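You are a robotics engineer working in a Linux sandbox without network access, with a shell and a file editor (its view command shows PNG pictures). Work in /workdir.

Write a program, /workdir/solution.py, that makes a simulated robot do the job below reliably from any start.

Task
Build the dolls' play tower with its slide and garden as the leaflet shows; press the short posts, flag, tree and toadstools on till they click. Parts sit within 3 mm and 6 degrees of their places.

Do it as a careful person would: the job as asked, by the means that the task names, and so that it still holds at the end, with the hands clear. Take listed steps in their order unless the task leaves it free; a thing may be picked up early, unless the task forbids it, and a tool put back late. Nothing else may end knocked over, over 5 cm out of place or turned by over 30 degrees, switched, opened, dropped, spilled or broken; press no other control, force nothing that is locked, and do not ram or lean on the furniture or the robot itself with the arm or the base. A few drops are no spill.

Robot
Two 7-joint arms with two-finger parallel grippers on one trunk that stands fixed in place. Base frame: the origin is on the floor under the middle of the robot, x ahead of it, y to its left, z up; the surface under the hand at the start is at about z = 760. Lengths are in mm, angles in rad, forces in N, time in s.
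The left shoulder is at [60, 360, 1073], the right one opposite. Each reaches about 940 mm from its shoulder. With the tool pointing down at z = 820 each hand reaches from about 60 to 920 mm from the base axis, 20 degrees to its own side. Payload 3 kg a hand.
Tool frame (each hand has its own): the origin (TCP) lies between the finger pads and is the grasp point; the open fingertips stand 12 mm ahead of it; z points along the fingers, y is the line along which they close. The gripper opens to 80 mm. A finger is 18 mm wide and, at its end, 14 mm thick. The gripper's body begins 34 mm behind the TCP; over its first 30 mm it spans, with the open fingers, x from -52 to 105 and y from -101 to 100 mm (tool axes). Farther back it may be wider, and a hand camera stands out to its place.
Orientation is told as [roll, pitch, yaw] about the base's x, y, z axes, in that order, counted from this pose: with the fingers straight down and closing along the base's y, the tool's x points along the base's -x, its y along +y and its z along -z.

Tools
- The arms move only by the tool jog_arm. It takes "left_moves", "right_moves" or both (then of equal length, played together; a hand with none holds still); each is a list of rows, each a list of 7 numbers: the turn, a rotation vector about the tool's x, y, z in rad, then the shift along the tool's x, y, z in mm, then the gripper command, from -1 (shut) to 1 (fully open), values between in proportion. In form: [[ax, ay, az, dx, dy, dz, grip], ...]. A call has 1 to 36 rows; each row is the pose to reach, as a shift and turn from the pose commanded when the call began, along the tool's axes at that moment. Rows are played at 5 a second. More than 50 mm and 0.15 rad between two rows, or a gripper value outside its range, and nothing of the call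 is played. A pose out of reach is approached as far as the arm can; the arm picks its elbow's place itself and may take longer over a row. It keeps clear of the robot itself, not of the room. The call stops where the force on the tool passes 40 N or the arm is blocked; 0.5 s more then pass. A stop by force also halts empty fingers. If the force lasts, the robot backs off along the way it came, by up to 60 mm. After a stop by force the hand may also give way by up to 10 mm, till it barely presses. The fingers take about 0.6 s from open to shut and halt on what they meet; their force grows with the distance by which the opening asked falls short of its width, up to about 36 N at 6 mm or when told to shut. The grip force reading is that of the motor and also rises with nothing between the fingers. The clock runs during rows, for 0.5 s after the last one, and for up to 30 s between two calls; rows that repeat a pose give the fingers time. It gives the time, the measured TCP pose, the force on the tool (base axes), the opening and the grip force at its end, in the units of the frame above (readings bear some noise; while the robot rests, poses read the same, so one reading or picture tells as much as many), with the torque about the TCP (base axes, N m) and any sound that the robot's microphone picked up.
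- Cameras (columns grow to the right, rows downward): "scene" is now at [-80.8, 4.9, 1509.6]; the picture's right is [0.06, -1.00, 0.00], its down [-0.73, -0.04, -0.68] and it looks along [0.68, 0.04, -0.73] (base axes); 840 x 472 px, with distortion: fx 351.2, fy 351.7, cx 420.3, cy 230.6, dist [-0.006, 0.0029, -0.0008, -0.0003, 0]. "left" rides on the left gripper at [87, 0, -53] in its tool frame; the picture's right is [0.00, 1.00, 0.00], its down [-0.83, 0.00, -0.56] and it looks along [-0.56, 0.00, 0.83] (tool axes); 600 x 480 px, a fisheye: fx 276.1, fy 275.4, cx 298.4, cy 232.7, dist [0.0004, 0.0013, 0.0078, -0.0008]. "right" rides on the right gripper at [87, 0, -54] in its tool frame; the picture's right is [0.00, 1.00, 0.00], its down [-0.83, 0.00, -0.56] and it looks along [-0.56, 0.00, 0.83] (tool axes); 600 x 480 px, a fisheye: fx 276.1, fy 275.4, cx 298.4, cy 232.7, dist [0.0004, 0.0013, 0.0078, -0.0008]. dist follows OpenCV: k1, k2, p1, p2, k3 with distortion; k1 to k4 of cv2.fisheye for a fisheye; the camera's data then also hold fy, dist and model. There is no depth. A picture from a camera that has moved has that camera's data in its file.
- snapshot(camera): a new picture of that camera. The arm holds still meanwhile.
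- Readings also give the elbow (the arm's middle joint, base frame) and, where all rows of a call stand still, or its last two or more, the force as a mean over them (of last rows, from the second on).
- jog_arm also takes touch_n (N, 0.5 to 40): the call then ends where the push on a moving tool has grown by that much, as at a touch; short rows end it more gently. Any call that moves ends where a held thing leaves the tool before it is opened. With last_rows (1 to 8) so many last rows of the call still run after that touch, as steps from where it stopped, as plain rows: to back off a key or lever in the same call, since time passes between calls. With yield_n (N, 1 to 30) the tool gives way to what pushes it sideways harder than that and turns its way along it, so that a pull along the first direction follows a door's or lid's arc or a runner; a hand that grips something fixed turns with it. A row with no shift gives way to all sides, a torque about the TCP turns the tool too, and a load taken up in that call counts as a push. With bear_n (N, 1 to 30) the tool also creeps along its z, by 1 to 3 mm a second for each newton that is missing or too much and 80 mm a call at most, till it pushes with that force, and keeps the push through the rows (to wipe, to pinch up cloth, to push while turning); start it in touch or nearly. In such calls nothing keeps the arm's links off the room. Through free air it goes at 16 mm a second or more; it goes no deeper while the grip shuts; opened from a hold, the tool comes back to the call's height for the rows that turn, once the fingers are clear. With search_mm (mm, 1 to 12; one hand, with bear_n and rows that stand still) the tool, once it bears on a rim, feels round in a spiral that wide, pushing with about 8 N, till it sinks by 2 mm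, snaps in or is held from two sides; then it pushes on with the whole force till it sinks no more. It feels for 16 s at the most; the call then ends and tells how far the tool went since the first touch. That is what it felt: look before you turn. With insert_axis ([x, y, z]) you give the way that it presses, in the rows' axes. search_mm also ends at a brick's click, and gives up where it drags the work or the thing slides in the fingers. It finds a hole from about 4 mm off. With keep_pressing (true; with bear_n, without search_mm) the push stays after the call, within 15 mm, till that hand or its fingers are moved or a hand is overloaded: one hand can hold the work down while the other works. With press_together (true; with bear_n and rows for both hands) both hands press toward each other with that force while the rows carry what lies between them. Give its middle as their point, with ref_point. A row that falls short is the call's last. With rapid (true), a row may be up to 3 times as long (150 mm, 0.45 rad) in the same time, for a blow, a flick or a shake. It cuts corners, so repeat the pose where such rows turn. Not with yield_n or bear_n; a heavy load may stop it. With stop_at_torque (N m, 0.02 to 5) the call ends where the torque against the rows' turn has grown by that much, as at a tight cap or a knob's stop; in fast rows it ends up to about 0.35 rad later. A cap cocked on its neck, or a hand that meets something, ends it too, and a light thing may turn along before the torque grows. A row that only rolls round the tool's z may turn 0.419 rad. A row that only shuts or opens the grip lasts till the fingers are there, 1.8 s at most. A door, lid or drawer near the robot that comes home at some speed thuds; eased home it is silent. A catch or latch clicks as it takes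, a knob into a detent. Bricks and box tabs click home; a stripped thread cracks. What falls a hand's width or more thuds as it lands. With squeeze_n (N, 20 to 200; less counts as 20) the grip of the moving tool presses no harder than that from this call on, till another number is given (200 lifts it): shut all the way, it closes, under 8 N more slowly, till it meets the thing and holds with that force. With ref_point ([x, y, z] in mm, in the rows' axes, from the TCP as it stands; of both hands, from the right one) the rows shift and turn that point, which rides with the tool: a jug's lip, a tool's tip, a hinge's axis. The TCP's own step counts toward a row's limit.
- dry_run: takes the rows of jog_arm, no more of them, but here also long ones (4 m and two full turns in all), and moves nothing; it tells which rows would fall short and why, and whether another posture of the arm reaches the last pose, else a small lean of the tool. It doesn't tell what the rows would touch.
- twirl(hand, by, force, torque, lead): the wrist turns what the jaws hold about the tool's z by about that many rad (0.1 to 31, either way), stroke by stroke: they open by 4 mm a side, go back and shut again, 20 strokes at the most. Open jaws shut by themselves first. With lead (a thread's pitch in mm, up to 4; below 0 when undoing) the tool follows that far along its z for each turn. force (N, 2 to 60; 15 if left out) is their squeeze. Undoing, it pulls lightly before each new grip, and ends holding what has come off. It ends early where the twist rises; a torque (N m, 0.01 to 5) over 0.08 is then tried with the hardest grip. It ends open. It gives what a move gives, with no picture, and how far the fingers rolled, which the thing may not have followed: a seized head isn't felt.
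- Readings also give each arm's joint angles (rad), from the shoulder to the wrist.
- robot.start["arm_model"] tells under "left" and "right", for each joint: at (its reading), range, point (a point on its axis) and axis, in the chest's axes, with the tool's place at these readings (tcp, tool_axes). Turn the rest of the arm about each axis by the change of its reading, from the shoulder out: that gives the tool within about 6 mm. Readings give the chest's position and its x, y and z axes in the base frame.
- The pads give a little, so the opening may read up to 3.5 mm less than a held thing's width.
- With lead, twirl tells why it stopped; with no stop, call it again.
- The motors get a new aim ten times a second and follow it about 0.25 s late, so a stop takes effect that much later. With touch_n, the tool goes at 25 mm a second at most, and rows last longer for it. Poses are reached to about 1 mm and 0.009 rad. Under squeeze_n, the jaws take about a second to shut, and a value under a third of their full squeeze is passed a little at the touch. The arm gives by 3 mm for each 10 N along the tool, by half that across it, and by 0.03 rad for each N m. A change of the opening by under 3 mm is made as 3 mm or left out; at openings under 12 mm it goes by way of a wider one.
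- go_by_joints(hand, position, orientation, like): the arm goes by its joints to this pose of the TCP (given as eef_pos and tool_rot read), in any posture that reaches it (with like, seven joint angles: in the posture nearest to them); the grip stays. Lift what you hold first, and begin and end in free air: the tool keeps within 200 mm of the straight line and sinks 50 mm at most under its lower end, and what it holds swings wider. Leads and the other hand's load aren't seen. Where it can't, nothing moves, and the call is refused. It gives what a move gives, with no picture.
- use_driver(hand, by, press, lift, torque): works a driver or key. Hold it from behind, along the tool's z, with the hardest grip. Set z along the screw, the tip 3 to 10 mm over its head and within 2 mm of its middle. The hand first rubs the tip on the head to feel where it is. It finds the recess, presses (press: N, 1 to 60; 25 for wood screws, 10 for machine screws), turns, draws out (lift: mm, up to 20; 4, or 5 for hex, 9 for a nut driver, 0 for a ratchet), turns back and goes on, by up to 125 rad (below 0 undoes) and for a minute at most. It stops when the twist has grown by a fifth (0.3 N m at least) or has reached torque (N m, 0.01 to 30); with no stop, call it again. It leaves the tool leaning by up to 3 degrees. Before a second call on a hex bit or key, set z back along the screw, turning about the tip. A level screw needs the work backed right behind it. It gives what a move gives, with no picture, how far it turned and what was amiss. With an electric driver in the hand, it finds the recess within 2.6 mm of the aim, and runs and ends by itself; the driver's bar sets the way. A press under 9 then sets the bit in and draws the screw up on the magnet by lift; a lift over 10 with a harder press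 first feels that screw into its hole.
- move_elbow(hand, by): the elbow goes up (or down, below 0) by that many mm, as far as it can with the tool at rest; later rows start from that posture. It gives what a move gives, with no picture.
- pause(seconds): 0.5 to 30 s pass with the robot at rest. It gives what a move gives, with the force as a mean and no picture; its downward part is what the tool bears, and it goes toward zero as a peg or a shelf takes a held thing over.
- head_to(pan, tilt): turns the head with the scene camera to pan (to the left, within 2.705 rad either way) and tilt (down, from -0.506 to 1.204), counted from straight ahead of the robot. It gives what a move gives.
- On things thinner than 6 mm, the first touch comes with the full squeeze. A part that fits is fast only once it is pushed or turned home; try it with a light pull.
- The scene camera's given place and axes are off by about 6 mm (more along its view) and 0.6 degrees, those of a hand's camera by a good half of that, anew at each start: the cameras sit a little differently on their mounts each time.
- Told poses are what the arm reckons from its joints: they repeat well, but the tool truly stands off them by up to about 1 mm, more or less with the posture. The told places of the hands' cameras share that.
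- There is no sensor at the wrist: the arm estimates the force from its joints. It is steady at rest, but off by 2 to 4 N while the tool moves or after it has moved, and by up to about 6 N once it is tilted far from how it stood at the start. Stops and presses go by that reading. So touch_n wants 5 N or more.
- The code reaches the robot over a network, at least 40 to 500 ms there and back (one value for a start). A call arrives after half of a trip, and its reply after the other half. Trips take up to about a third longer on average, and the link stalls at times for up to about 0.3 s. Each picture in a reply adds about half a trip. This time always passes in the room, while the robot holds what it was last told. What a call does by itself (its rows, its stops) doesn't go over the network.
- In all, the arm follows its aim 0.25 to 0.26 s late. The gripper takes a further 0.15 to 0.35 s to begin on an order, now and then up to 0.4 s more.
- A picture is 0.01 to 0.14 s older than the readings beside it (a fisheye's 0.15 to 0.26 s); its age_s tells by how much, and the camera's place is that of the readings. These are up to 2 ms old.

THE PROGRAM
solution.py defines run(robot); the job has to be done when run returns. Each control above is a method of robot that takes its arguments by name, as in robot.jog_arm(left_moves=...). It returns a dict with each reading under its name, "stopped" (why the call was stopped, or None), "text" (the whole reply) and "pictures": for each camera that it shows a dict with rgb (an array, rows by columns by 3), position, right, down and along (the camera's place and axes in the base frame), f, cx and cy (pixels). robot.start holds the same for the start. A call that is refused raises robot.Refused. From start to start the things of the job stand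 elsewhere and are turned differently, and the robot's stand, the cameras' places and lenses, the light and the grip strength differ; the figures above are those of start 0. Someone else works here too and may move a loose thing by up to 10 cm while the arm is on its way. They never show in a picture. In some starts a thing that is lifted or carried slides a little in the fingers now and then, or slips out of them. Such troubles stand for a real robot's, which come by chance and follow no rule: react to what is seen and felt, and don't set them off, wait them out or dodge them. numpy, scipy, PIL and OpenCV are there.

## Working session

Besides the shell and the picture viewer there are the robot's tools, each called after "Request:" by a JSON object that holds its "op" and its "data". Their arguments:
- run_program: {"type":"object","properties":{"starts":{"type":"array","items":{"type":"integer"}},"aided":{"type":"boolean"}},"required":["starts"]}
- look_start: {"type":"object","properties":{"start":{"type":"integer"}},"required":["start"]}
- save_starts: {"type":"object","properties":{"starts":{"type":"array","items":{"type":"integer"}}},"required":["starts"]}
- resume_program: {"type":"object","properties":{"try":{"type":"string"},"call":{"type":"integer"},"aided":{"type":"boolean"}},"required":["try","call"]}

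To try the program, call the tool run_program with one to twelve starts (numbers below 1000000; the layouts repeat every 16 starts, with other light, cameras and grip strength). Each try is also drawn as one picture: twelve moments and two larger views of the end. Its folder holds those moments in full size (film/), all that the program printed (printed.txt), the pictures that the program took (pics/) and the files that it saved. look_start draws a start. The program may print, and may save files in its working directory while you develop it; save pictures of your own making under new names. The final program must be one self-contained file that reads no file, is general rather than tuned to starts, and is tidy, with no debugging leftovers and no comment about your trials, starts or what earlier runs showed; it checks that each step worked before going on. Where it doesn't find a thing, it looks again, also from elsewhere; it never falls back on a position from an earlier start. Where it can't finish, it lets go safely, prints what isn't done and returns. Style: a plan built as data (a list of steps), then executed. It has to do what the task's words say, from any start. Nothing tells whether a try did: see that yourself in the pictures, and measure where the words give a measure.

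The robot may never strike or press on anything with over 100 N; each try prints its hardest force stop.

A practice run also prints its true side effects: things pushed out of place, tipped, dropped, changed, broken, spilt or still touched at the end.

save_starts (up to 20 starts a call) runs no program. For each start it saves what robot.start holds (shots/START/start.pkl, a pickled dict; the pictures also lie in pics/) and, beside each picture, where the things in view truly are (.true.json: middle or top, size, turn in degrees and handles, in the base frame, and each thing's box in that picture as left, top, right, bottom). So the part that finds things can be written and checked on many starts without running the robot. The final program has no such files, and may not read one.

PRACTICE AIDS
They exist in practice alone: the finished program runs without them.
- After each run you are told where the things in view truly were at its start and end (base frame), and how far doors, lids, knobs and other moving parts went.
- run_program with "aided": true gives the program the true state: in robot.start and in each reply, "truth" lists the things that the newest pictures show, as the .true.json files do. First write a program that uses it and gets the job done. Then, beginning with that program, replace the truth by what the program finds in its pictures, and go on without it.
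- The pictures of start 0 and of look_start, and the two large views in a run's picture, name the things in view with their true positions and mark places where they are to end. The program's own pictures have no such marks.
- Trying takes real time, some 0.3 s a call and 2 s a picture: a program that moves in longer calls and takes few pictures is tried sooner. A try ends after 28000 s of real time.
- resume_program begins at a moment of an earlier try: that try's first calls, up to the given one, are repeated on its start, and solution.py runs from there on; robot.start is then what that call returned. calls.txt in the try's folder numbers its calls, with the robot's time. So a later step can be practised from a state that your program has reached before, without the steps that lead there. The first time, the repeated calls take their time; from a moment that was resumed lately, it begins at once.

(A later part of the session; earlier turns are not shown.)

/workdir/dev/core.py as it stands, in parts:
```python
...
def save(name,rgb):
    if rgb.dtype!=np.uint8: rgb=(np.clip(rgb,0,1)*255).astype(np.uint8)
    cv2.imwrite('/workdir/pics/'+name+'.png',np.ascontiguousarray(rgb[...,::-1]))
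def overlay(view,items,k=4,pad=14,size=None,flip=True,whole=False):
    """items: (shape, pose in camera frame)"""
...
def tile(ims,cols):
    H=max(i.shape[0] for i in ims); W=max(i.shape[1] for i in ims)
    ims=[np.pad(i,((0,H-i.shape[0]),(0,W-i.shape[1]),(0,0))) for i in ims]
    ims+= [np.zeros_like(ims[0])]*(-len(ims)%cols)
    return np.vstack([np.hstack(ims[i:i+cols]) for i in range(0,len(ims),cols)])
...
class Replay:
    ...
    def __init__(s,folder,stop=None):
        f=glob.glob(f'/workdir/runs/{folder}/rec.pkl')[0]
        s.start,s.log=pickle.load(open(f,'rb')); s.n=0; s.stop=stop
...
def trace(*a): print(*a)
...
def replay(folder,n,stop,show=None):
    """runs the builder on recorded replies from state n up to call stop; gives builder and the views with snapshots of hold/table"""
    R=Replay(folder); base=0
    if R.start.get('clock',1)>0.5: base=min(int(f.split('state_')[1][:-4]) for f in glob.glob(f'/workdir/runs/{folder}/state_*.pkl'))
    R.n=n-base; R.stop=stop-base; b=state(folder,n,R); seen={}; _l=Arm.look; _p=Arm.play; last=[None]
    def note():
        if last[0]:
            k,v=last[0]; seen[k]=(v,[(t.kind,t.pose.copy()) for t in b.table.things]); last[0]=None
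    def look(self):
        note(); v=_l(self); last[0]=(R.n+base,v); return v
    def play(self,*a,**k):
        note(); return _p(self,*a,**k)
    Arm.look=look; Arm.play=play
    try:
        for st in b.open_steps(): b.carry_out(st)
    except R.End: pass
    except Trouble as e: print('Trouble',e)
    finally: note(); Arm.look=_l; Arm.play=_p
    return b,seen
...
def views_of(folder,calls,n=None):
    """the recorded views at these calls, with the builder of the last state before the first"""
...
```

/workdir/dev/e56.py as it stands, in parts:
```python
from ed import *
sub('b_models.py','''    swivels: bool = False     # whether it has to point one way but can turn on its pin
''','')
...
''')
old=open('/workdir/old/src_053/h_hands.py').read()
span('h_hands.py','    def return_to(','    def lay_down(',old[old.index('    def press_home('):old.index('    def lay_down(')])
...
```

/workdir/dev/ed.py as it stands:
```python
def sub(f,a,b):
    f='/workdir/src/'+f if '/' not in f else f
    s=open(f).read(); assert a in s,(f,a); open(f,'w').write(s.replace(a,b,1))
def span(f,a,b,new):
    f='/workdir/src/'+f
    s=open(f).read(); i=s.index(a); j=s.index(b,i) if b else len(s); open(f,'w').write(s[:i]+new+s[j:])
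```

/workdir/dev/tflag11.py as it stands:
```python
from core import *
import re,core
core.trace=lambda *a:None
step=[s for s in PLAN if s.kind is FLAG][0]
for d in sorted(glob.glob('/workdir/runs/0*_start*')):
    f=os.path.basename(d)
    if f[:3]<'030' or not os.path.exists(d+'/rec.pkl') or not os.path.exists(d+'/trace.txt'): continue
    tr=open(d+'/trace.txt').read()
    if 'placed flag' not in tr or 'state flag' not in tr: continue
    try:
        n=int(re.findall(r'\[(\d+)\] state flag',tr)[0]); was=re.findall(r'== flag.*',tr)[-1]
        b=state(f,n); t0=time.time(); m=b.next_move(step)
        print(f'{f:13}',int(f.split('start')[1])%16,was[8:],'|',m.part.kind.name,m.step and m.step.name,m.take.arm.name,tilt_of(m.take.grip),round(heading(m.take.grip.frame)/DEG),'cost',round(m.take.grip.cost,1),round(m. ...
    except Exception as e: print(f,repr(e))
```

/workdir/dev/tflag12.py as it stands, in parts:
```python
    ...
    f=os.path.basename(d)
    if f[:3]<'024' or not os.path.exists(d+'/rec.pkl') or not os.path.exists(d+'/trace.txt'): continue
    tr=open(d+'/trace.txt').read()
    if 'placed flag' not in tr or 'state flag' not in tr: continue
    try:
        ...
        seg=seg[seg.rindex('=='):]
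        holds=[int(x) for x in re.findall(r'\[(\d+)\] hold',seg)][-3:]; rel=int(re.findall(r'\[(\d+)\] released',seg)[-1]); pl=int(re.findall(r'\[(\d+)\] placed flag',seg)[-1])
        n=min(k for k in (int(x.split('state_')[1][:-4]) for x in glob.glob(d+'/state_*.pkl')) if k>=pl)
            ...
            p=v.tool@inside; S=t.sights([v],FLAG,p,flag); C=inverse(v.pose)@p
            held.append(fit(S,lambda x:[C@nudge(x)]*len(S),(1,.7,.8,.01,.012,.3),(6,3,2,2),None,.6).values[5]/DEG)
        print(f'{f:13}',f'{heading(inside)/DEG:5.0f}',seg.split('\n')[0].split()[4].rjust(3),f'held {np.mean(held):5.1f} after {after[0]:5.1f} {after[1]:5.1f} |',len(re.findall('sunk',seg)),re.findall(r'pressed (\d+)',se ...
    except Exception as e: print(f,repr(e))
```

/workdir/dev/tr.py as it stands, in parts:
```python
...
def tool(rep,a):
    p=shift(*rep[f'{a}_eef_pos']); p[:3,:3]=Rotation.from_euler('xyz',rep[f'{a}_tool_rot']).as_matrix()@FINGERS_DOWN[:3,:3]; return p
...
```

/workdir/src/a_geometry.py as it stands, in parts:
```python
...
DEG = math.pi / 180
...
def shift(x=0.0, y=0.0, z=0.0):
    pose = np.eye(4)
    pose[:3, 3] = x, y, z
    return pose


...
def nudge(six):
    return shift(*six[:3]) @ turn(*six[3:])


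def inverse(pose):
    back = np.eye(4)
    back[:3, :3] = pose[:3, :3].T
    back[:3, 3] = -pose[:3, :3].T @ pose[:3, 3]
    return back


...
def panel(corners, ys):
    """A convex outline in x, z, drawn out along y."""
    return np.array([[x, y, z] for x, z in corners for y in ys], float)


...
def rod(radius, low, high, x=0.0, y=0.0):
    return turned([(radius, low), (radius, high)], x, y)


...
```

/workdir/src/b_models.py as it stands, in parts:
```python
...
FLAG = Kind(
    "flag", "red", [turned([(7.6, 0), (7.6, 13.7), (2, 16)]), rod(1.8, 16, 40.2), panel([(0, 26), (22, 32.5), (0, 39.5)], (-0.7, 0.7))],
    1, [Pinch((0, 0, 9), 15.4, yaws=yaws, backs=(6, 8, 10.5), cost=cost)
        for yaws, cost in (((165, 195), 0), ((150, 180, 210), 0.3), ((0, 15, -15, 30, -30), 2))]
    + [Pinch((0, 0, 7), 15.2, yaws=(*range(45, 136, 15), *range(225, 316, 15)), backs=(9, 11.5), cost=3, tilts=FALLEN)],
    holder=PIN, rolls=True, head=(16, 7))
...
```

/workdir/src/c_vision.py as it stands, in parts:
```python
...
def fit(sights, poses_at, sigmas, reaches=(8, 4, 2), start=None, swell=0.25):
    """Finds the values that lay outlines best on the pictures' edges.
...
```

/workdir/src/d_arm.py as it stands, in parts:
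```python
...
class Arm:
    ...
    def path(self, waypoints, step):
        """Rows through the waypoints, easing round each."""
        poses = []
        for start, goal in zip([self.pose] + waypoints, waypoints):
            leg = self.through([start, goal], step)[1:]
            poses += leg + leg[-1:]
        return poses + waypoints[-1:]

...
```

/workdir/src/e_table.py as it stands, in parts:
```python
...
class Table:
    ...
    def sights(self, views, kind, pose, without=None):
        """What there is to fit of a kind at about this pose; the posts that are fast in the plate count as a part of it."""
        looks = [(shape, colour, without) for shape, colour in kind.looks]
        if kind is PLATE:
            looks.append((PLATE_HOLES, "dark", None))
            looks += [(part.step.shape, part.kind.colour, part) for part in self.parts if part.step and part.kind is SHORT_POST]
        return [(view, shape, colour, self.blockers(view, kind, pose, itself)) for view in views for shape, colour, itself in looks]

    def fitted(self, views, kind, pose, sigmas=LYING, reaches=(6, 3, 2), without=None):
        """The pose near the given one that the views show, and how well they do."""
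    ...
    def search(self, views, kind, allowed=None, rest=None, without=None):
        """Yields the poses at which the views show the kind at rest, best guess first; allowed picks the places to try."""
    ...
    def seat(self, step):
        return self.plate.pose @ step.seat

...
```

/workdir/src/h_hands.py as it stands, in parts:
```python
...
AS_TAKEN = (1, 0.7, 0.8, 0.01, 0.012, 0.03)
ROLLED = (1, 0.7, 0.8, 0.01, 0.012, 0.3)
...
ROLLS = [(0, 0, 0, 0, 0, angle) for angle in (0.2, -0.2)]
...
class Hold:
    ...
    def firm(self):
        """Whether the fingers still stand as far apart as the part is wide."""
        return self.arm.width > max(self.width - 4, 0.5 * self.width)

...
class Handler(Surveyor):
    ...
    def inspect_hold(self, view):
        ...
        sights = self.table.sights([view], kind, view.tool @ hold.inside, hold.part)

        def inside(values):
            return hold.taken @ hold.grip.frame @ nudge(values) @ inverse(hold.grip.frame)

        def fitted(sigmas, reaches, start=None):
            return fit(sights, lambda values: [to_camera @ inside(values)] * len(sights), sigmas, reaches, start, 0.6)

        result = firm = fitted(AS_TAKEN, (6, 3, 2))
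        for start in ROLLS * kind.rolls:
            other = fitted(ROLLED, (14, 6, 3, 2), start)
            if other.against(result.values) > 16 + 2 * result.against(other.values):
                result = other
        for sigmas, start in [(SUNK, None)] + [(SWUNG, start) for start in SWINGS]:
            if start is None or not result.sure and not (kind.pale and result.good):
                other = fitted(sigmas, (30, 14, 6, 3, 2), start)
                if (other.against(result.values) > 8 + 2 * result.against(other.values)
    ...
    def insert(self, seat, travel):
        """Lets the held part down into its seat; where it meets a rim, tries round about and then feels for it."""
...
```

```bash
cd /workdir && python - <<'E'
import sys; sys.path.insert(0,'dev')
from ed import *
sub('b_models.py','rod(1.8, 16, 40.2), panel([(0, 26), (22, 32.5), (0, 39.5)], (-0.7, 0.7))]','rod(2, 16, 40.2), panel([(0, 24.3), (21.6, 32), (0, 40)], (-1, 1))]')
s=open('dev/tflag12.py').read()
s=s.replace("held=[]","held=[]; firm=[]")
s=s.replace("            held.append(","            firm.append(fit(S,lambda x:[C@nudge(x)]*len(S),AS_TAKEN,(6,3,2),None,.6).values[5]/DEG)\n            held.append(")
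s=s.replace("f'held {np.mean(held):5.1f} after","f'firm {np.array(firm).round(1)} held {np.array(held).round(1)} after")
s=s.replace(""",len(re.findall('sunk',seg)),re.findall(r'pressed (\\d+)',seg),re.findall(r'pressed \\d+ \\S+ \\[(.*)\\]',seg)[-1:],'centred' in seg""",",round(held[-1]-np.mean(after),1)")
open('dev/tflag13.py','w').write(s)
E
timeout 560 python dev/tflag13.py
```

```text
026_start49      -0   0 firm [ 0. -0. -0.] held [ 2.   1.9 -1.2] after   1.3  -1.8 | -0.9
026_start50    -164   0 firm [ 0.3 -0.1  0.1] held [ 0.4 -0.2  0.2] after   0.6  -0.6 | 0.2
026_start51    -150   8 firm [0.8 0.8 0.7] held [2.3 2.  2.3] after   1.9   1.7 | 0.4
026_start53     180   0 firm [-0. -0. -0.] held [-2.3 -1.2 -0.2] after  -0.3   0.8 | -0.5
026_start54    -150   8 firm [0.8 0.9 0.8] held [1.4 2.  1.9] after   2.2   2.2 | -0.3
026_start57     -31  16 firm [-0.  -0.1  0. ] held [-0.  -0.1  0. ] after   0.2  -2.4 | 1.1
027_start52    -150   8 firm [0.2 0.4 0.5] held [3.3 3.3 3.3] after   3.2   2.6 | 0.4
027_start55    -180   8 firm [ 0.  0. -0.] held [1.  1.  0.5] after  -1.5  -1.9 | 2.3
027_start58    -149  16 firm [1.  1.1 1.1] held [2.4 2.4 2.4] after   2.9   0.9 | 0.5
027_start60     180   0 firm [-0. -0. -0.] held [ 0.6  0.1 -0.4] after   0.7   2.0 | -1.8
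027_start64    -180   0 firm [ 0. -0.  0.] held [ 0.4 -0.4  0.7] after   1.1   0.6 | -0.2
027_start68    -150   8 firm [0.8 0.4 0.7] held [1.5 1.6 1.6] after   2.3   2.5 | -0.8
027_start78    -150   0 firm [0.6 0.9 0.9] held [0.9 1.4 1.4] after   2.2   1.8 | -0.6
030_start67    -164  16 firm [0.2 0.5 0.7] held [0.4 1.4 1.6] after   1.7   1.9 | -0.2
030_start75     179   0 firm [-0.  0. -0.] held [ 0.9 -0.7  2.2] after  -0.2   0.2 | 2.1
030_start77     -52  40 firm [0.4 0.4 0.3] held [0.5 0.5 0.3] after  -0.2   0.9 | 0.0
030_start84    -150   8 firm [0.8 0.8 0.7] held [1.4 1.5 1.4] after   2.3   1.9 | -0.8
030_start90     180   8 firm [-0. -0. -0.] held [-0.2  1.5  0.1] after  -0.4   1.9 | -0.7
030_start95    -149  16 firm [0.4 0.5 0.2] held [2.3 2.6 2.5] after   3.9   4.1 | -1.6
033_start100   -150   8 firm [1.  0.8 0.1] held [2.3 2.2 2.1] after   2.9   2.4 | -0.5
033_start110   -179   0 firm [-0. -0. -0.] held [-0.1  1.8 -1.2] after   0.0   1.3 | -1.9
033_start111    -31  16 firm [-0.2 -0.1 -0.1] held [-0.3 -0.2 -0.2] after   0.2  -1.1 | 0.3
033_start66    -163   0 firm [0.3 0.2 0.3] held [1.  0.3 0.5] after   1.7   0.4 | -0.6
033_start70     -16   8 firm [-0.2 -0.4 -0.3] held [-0.5 -0.5 -0.5] after  -0.2  -0.7 | -0.0
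033_start73    -180   8 firm [0.1 0.  0. ] held [ 6.  -0.4  1.3] after   0.5  -0.4 | 1.3
033_start92    -180   0 firm [0. 0. 0.] held [1.  1.  1.5] after   0.0   0.5 | 1.3
036_start104    180   0 firm [-0. -0. -0.] held [-2.2 -2.1 -0.5] after  -1.3  -0.2 | 0.2
036_start106    165   8 firm [-1.2 -1.3 -1.4] held [-1.9 -1.9 -2. ] after  -1.7   0.5 | -1.4
036_start65       0   0 firm [-0.1 -0.  -0.1] held [-0.1 -0.1 -0.1] after   5.5  -1.5 | -2.1
036_start69    -180   0 firm [-0. -0.  0.] held [ 1.1 -0.7  1.5] after   9.2  11.3 | -8.7
036_start71    -164  16 firm [-0.7 -0.8 -0.8] held [-1.7 -1.7 -1.9] after  -3.9  -5.5 | 2.8
036_start83    -180   8 firm [0. 0. 0.] held [0.7 5.2 5.1] after   0.5   1.9 | 3.9
036_start91    -165   8 firm [0.7 0.5 0.6] held [1.1 0.7 0.9] after   1.8   2.0 | -1.1
051_start109   -180   8 firm [-0. -0.  0.] held [-0.4 -0.7  0. ] after   0.4  -1.7 | 0.7
051_start116   -150   8 firm [1.  0.3 0.5] held [2.6 2.3 2.8] after   6.5   6.5 | -3.7
051_start126   -150   0 firm [1.4 1.2 1.1] held [2.2 2.2 2.4] after   2.5   2.2 | 0.1
051_start76     180   0 firm [-0.  0.  0.] held [ 0.9 -0.9 -2.7] after  -0.2   0.3 | -2.8
051_start82    -180   8 firm [-0. -0. -0.] held [-1.9 -0.4 -0.6] after  -0.4  -1.3 | 0.2
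051_start86     -14   8 firm [0.5 0.4 0.4] held [0.6 0.6 0.6] after  -0.6  -1.1 | 1.4
051_start89     180   8 firm [ 0.  0. -0.] held [0.2 0.3 0.2] after  -0.4  -2.0 | 1.5
051_start96     179   0 firm [-0. -0. -0.] held [-0.4 -2.2 -1.5] after  -1.4  -1.3 | -0.2
055_start69 ValueError('substring not found')
057_start69 ValueError('min() iterable argument is empty')
058_start69 ValueError('min() iterable argument is empty')
```

```bash
cd /workdir && cat > dev/tflag14.py <<'E'
from core import *
import re,core
core.trace=lambda *a:None
ims=[]
for f in ['051_start116','036_start71','036_start69','030_start95','036_start65']:
    d='/workdir/runs/'+f; tr=open(d+'/trace.txt').read()
    seg=tr[tr.index('state flag'):]; seg=seg[:seg.index('\n',seg.index('placed flag'))]; seg=seg[seg.rindex('=='):]
    print(f,'\n'.join(l[:150] for l in seg.split('\n') if re.search('sunk|heard|centred|lined|pressed|search',l)))
    holds=[int(x) for x in re.findall(r'\[(\d+)\] hold',seg)][-3:]; rel=int(re.findall(r'\[(\d+)\] released',seg)[-1]); pl=int(re.findall(r'\[(\d+)\] placed flag',seg)[-1])
    n=min(k for k in (int(x.split('state_')[1][:-4]) for x in glob.glob(d+'/state_*.pkl')) if k>=pl)
    b,views=views_of(f,holds+[rel,pl],n)
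    t=b.table; flag=[p for p in t.parts if p.kind is FLAG][0]; seat=t.seat(flag.step)
    pose,_=t.fitted([views[2]],FLAG,shift(z=12.5)@seat,(3,3,3,.01,.01,.001),(14,8,4,2,2),flag)
    inside=inverse(views[2].tool)@pose
    for v in views[:3]:
        p=v.tool@inside; S=t.sights([v],FLAG,p,flag); C=inverse(v.pose)@p
        rs=[fit(S,lambda x:[C@nudge(x)]*len(S),ROLLED,re_,st,.6) for re_,st in (((6,3,2),None),((14,6,3,2),ROLLS[0]),((14,6,3,2),ROLLS[1]))]
        print('   ',*[f'{r.values[5]/DEG:5.1f} {r.share:.2f} {r.matched:.0f} |' for r in rs])
    ims.append(overlay(v,[(FLAG.looks[0][0],C@nudge(rs[0].values))],size=(320,420),pad=6))
    v=views[3]; p,r=t.fitted([v],FLAG,seat,(3,3,3,.02,.02,.3),(14,8,4,2,2),flag)
    ims.append(overlay(v,[(FLAG.looks[0][0],inverse(v.pose)@p)],size=(320,420),pad=6))
save('v',tile(ims[::2]+ims[1::2],5))
E
timeout 560 python dev/tflag14.py
```

```text
051_start116 [486] lined [-0.13 -0.24 12.48] 0.4
[487] heard snap
[487] sunk [-1.    1.28  1.87] [1.9 0.5 0.1]
[488] centred [ 0.73 -1.22 -0.  ] [-0.07  0.98 -2.64]
      2.6 0.98 190 |   2.6 0.98 190 |   2.6 0.98 190 |
      2.3 0.97 188 |   2.3 0.97 188 |   2.3 0.97 188 |
      2.7 0.96 185 |   2.7 0.96 185 |   2.8 0.96 185 |
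036_start71 [518] lined [-0.08 -0.11 12.88] 0.3
[519] sunk [0.39 0.48 8.78] [0.5 0.2 2.6]
[521] heard snap
[521] sunk [ 0.39 -0.56 -0.01] [ 1.1 -0.9  0.4]
[522] centred [1.11 0.01 0.  ] [ 0.29 -0.2  -0.4 ]
     -1.7 0.85 151 |  -1.6 0.84 150 |  -1.6 0.86 154 |
     -1.6 0.78 141 |  -1.6 0.78 141 |  -1.6 0.77 138 |
     -1.9 0.84 151 |  -1.9 0.84 151 |  -1.9 0.83 149 |
036_start69 [467] lined [ 0.19 -0.23 13.03] 0.2
[468] heard snap
[468] sunk [0.33 0.08 0.13] [ 0.7 -0.3  0.7]
[469] centred [-0.93 -1.88  0.  ] [-0.03  0.09 -0.01]
     -0.7 0.83 139 |  10.4 0.84 154 |   0.7 0.84 134 |
     -0.3 0.90 147 |  10.3 0.84 154 |   0.9 0.86 137 |
      1.4 0.80 131 |  10.4 0.84 153 |   2.3 0.83 135 |
030_start95 [482] lined [-0.32  0.03 12.36] 0.3
[483] heard snap
[483] sunk [-0.02  0.43 -0.64] [-1.9  0.4  1. ]
      2.3 0.91 173 |   2.3 0.91 173 |   2.3 0.91 173 |
      2.6 0.89 166 |   2.6 0.92 171 |   2.7 0.89 166 |
      2.6 0.86 163 |   2.6 0.86 162 |   2.5 0.86 160 |
036_start65 [604] lined [ 0.   -0.09 13.4 ] 0.2
[605] heard snap
[605] sunk [ 0.92  0.46 -0.15] [ 0.5 -1.6  2.8]
[606] centred [-0.59 -2.1   0.  ] [-0.02  0.4   0.34]
     -0.1 1.00 189 |   2.6 0.99 184 |  -0.1 1.00 188 |
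     -0.0 1.00 186 |  -0.2 1.00 185 |  -0.1 1.00 189 |
     -0.1 0.91 173 |  -1.9 0.91 168 |  -0.1 0.92 174 |
```

```bash
cd /workdir && python - <<'E'
import sys; sys.path.insert(0,'dev')
from ed import *
sub('b_models.py','(((165, 195), 0), ((150, 180, 210), 0.3), ((0, 15, -15, 30, -30), 2))','(((165, 195), 0), ((150, 210), 0.3), ((15, -15, 30, -30), 1.5))')
sub('h_hands.py','result = firm = fitted(AS_TAKEN, (6, 3, 2))','result = firm = fitted(ROLLED if kind.rolls else AS_TAKEN, (6, 3, 2))')
E
grep -n -B3 -A8 "^FLAG" src/b_models.py; timeout 560 python dev/tflag11.py
```

```text
147-    body=[CAP, STEM], screen=Shape([STEM], 3), head=(27.9, 0))
148-
149-# The flag is best held with its pennant toward the hand's camera, where a small turn shows.
150:FLAG = Kind(
151-    "flag", "red", [turned([(7.6, 0), (7.6, 13.7), (2, 16)]), rod(2, 16, 40.2), panel([(0, 24.3), (21.6, 32), (0, 40)], (-1, 1))],
152-    1, [Pinch((0, 0, 9), 15.4, yaws=yaws, backs=(6, 8, 10.5), cost=cost)
153-        for yaws, cost in (((165, 195), 0), ((150, 210), 0.3), ((15, -15, 30, -30), 1.5))]
154-    + [Pinch((0, 0, 7), 15.2, yaws=(*range(45, 136, 15), *range(225, 316, 15)), backs=(9, 11.5), cost=3, tilts=FALLEN)],
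155-    holder=PIN, rolls=True, head=(16, 7))
156-
157-LADDER = Kind(
158-    "ladder", "teal",
030_start67   3 flag right 16 16 (0, 0, 9) 2.9 | flag flag right 8 165 cost 0.7 2.3 0.6 spins -69 -109 0.4
030_start75   11 flag right 0 0 (0, 0, 9) 2.2 | flag flag right 8 165 cost 0.7 1.9 0.6 spins -67 -121 0.2
030_start77   13 flag right 40 40 (0, 0, 7) 21.5 | toadstool None right 0 0 cost 0.0 0.0 0.0 spins 30 -3 18.4
030_start84   4 flag right 8 8 (0, 0, 9) 2.7 | flag flag right 16 165 cost 1.0 1.0 0.9 spins -68 -45 0.1
030_start90   10 flag left 8 8 (0, 0, 9) 2.2 | flag flag right 8 165 cost 0.7 0.9 0.7 spins -57 -35 0.1
030_start95   15 flag right 16 16 (0, 0, 9) 3.6 | flag flag right 16 150 cost 1.9 1.4 0.3 spins -55 -26 0.2
033_start100  4 flag right 8 8 (0, 0, 9) 2.5 | flag flag right 16 165 cost 1.0 0.7 0.9 spins -67 -45 0.1
033_start110  14 flag left 0 0 (0, 0, 9) 0.9 | flag None right 16 150 cost 1.9 1.8 0.1 spins -45 66 3.1
033_start111  15 flag right 16 16 (0, 0, 9) 4.4 | flag flag right 16 150 cost 1.9 1.6 0.3 spins -55 -28 0.2
033_start66   2 flag right 0 0 (0, 0, 9) 2.5 | flag flag right 8 150 cost 1.0 1.2 0.6 spins -43 88 0.2
033_start70   6 flag right 8 8 (0, 0, 9) 2.7 | flag flag right 8 165 cost 0.1 0.8 1.5 spins -61 -37 0.1
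033_start73   9 flag right 8 8 (0, 0, 9) 2.9 | flag flag right 8 165 cost 0.7 1.5 0.5 spins -68 30 0.1
033_start92   12 flag right 0 0 (0, 0, 9) 1.5 | flag flag right 8 150 cost 1.0 1.1 0.6 spins -53 -109 0.1
036_start104  8 flag left 0 0 (0, 0, 9) 2.1 | flag flag left 0 30 cost 1.5 1.1 1.0 spins -19 -129 0.4
036_start106  10 flag left 8 8 (0, 0, 9) 2.9 | flag flag right 8 165 cost 0.7 1.1 0.7 spins -57 -36 0.1
036_start65   1 flag right 0 0 (0, 0, 9) 1.3 | flag None right 16 165 cost 1.0 0.9 0.0 spins -62 51 2.3
036_start69   5 flag right 0 0 (0, 0, 9) 1.8 | flag flag right 8 150 cost 1.0 1.1 0.6 spins -62 -117 0.1
036_start71   7 flag right 16 16 (0, 0, 9) 3.5 | flag flag right 24 150 cost 2.4 0.5 0.5 spins -54 50 0.2
036_start83   3 flag right 8 8 (0, 0, 9) 2.1 | flag flag right 8 165 cost 0.7 1.3 0.6 spins -70 -108 0.1
036_start91   11 flag right 8 8 (0, 0, 9) 2.7 | flag flag right 16 165 cost 1.0 1.0 0.9 spins -63 -118 0.1
051_start109  13 flag right 8 8 (0, 0, 9) 1.9 | flag flag right 16 165 cost 1.0 1.0 0.9 spins -75 53 0.2
051_start116  4 flag right 8 8 (0, 0, 9) 2.6 | flag flag right 16 165 cost 1.0 0.9 0.9 spins -67 -45 0.1
051_start126  14 flag right 0 0 (0, 0, 9) 3.3 | flag flag right 0 30 cost 1.5 0.6 2.0 spins 70 92 0.3
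051_start76   12 flag right 0 0 (0, 0, 9) 1.5 | flag flag right 8 150 cost 1.0 1.0 0.6 spins -53 -109 0.1
051_start82   2 flag left 8 8 (0, 0, 9) 2.5 | flag flag right 0 165 cost 0.0 1.7 0.9 spins -61 73 0.1
051_start86   6 flag right 8 8 (0, 0, 9) 2.8 | flag flag right 8 165 cost 0.7 1.1 0.7 spins -61 -37 0.1
051_start89   9 flag right 8 8 (0, 0, 9) 3.0 | flag flag right 8 165 cost 0.7 1.5 0.5 spins -68 29 0.1
051_start96   0 flag left 0 0 (0, 0, 9) 1.9 | flag flag right 8 165 cost 0.7 1.8 0.6 spins -50 -112 0.2
055_start69 IndexError('list index out of range')
057_start69   5 flag right 8 8 (0, 0, 9) 2.7 | flag flag right 8 150 cost 1.0 1.1 0.6 spins -62 -117 0.1
058_start69   5 flag right 8 8 (0, 0, 9) 2.7 | flag flag right 8 150 cost 1.0 1.1 0.6 spins -62 -117 0.1
```

```bash
cd /workdir && ls && ls src old dev | head -150 && cat dev/cfg.json && md5sum solution.py old/clean_059.py && diff -r old/src_059 src
```

```text
__pycache__
build.sh
dev
old
pics
runs
shots
solution.py
src
start0
dev:
__pycache__
again.py
c158.py
cal1.py
cal6_left.pkl
cal6_right.pkl
cfg.json
chk.py
clean.py
col1.py
col2.py
col3.py
colstat.py
core.py
drop.py
ds.py
dset.py
e1.py
e100.py
e101.py
e102.py
e103.py
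e104.py
e2.py
e3.py
e4.py
e5.py
e52.py
e53.py
e54.py
e56.py
ed.py
elb.py
elb2.py
ends.py
ev.py
ev2.py
ev3.py
exp.py
exp2.py
fall.py
fore.py
frompics.py
lib.py
mk69.py
mk69b.py
o1.txt
o2.txt
pics.py
r2.py
r3.py
r4.py
r5.py
rec.py
refine.py
show.sh
sideview.py
st
synth.py
t1.py
t10.py
t100.py
t101.py
t102.py
t103.py
t104.py
t105.py
t105b.py
t105c.py
t106.py
t107.py
t108.py
t11.py
t12.py
t13.py
t14.py
t141.py
t141b.py
t141c.py
t15.py
t158.py
t158b.py
t158c.py
t158d.py
t158e.py
t158f.py
t16.py
t17.py
t18.py
t19.py
t2.py
t20.py
t21.py
t22.py
t23.py
t24.py
t25.py
t26.py
t27.py
t28.py
t29.py
t3.py
t30.py
t31.py
t4.py
t40.py
t41.py
t42.py
t43.py
t44.py
t45.py
t46.py
t47.py
t48.py
t5.py
t50.py
t51.py
t52.py
t53.py
t6.py
t60.py
t61.py
t62.py
t63.py
t64.py
t65.py
t66.py
t67.py
t68.py
t69.py
t7.py
t70.py
t71.py
t72.py
t73.py
t8.py
t80.py
t81.py
t82.py
t83.py
t84.py
t85.py
t86.py
t87.py
t88.py
t89.py
t9.py
t90.py
t91.py
{"do":["arm.push(-UP*18.5,6)","arm.press(12)","arm.push(-UP*6,6)","arm.grip(26.4)","arm.ease([arm.pose@STAND_OFF])"]}
5dea350e2f0d4c0fe3f507a8bbfdb111  solution.py
2bd5b2765010c307992719e6776be438  old/clean_059.py
diff -r old/src_059/b_models.py src/b_models.py
151c151
<     "flag", "red", [turned([(7.6, 0), (7.6, 13.7), (2, 16)]), rod(1.8, 16, 40.2), panel([(0, 26), (22, 32.5), (0, 39.5)], (-0.7, 0.7))],
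---
>     "flag", "red", [turned([(7.6, 0), (7.6, 13.7), (2, 16)]), rod(2, 16, 40.2), panel([(0, 24.3), (21.6, 32), (0, 40)], (-1, 1))],
153c153
<         for yaws, cost in (((165, 195), 0), ((150, 180, 210), 0.3), ((0, 15, -15, 30, -30), 2))]
---
>         for yaws, cost in (((165, 195), 0), ((150, 210), 0.3), ((15, -15, 30, -30), 1.5))]
diff -r old/src_059/e_table.py src/e_table.py
8a9,10
> # Paper and light on the table can pass for a pale part, but only with a lower score than this.
> PALE_SCORE = 290
278c280,283
<         """Seeks a lost part at a spot, however it may be turned. Tells whether it was found."""
---
>         """Seeks a lost part at a spot, however it may be turned. Tells whether it was found.
> 
>         A weak sign of a pale part counts only once a whole search has found no strong one.
>         """
291,292c296,298
<         _, pose, result = max(found, key=lambda option: option[0])
<         return result.good and self.accept(thing, pose, result)
---
>         score, pose, result = max(found, key=lambda option: option[0])
>         weak = kind.pale and score < PALE_SCORE
>         return result.good and (not weak or thing.searches > 1) and self.accept(thing, pose, result)
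diff -r old/src_059/h_hands.py src/h_hands.py
134c134
<         result = firm = fitted(AS_TAKEN, (6, 3, 2))
---
>         result = firm = fitted(ROLLED if kind.rolls else AS_TAKEN, (6, 3, 2))
```

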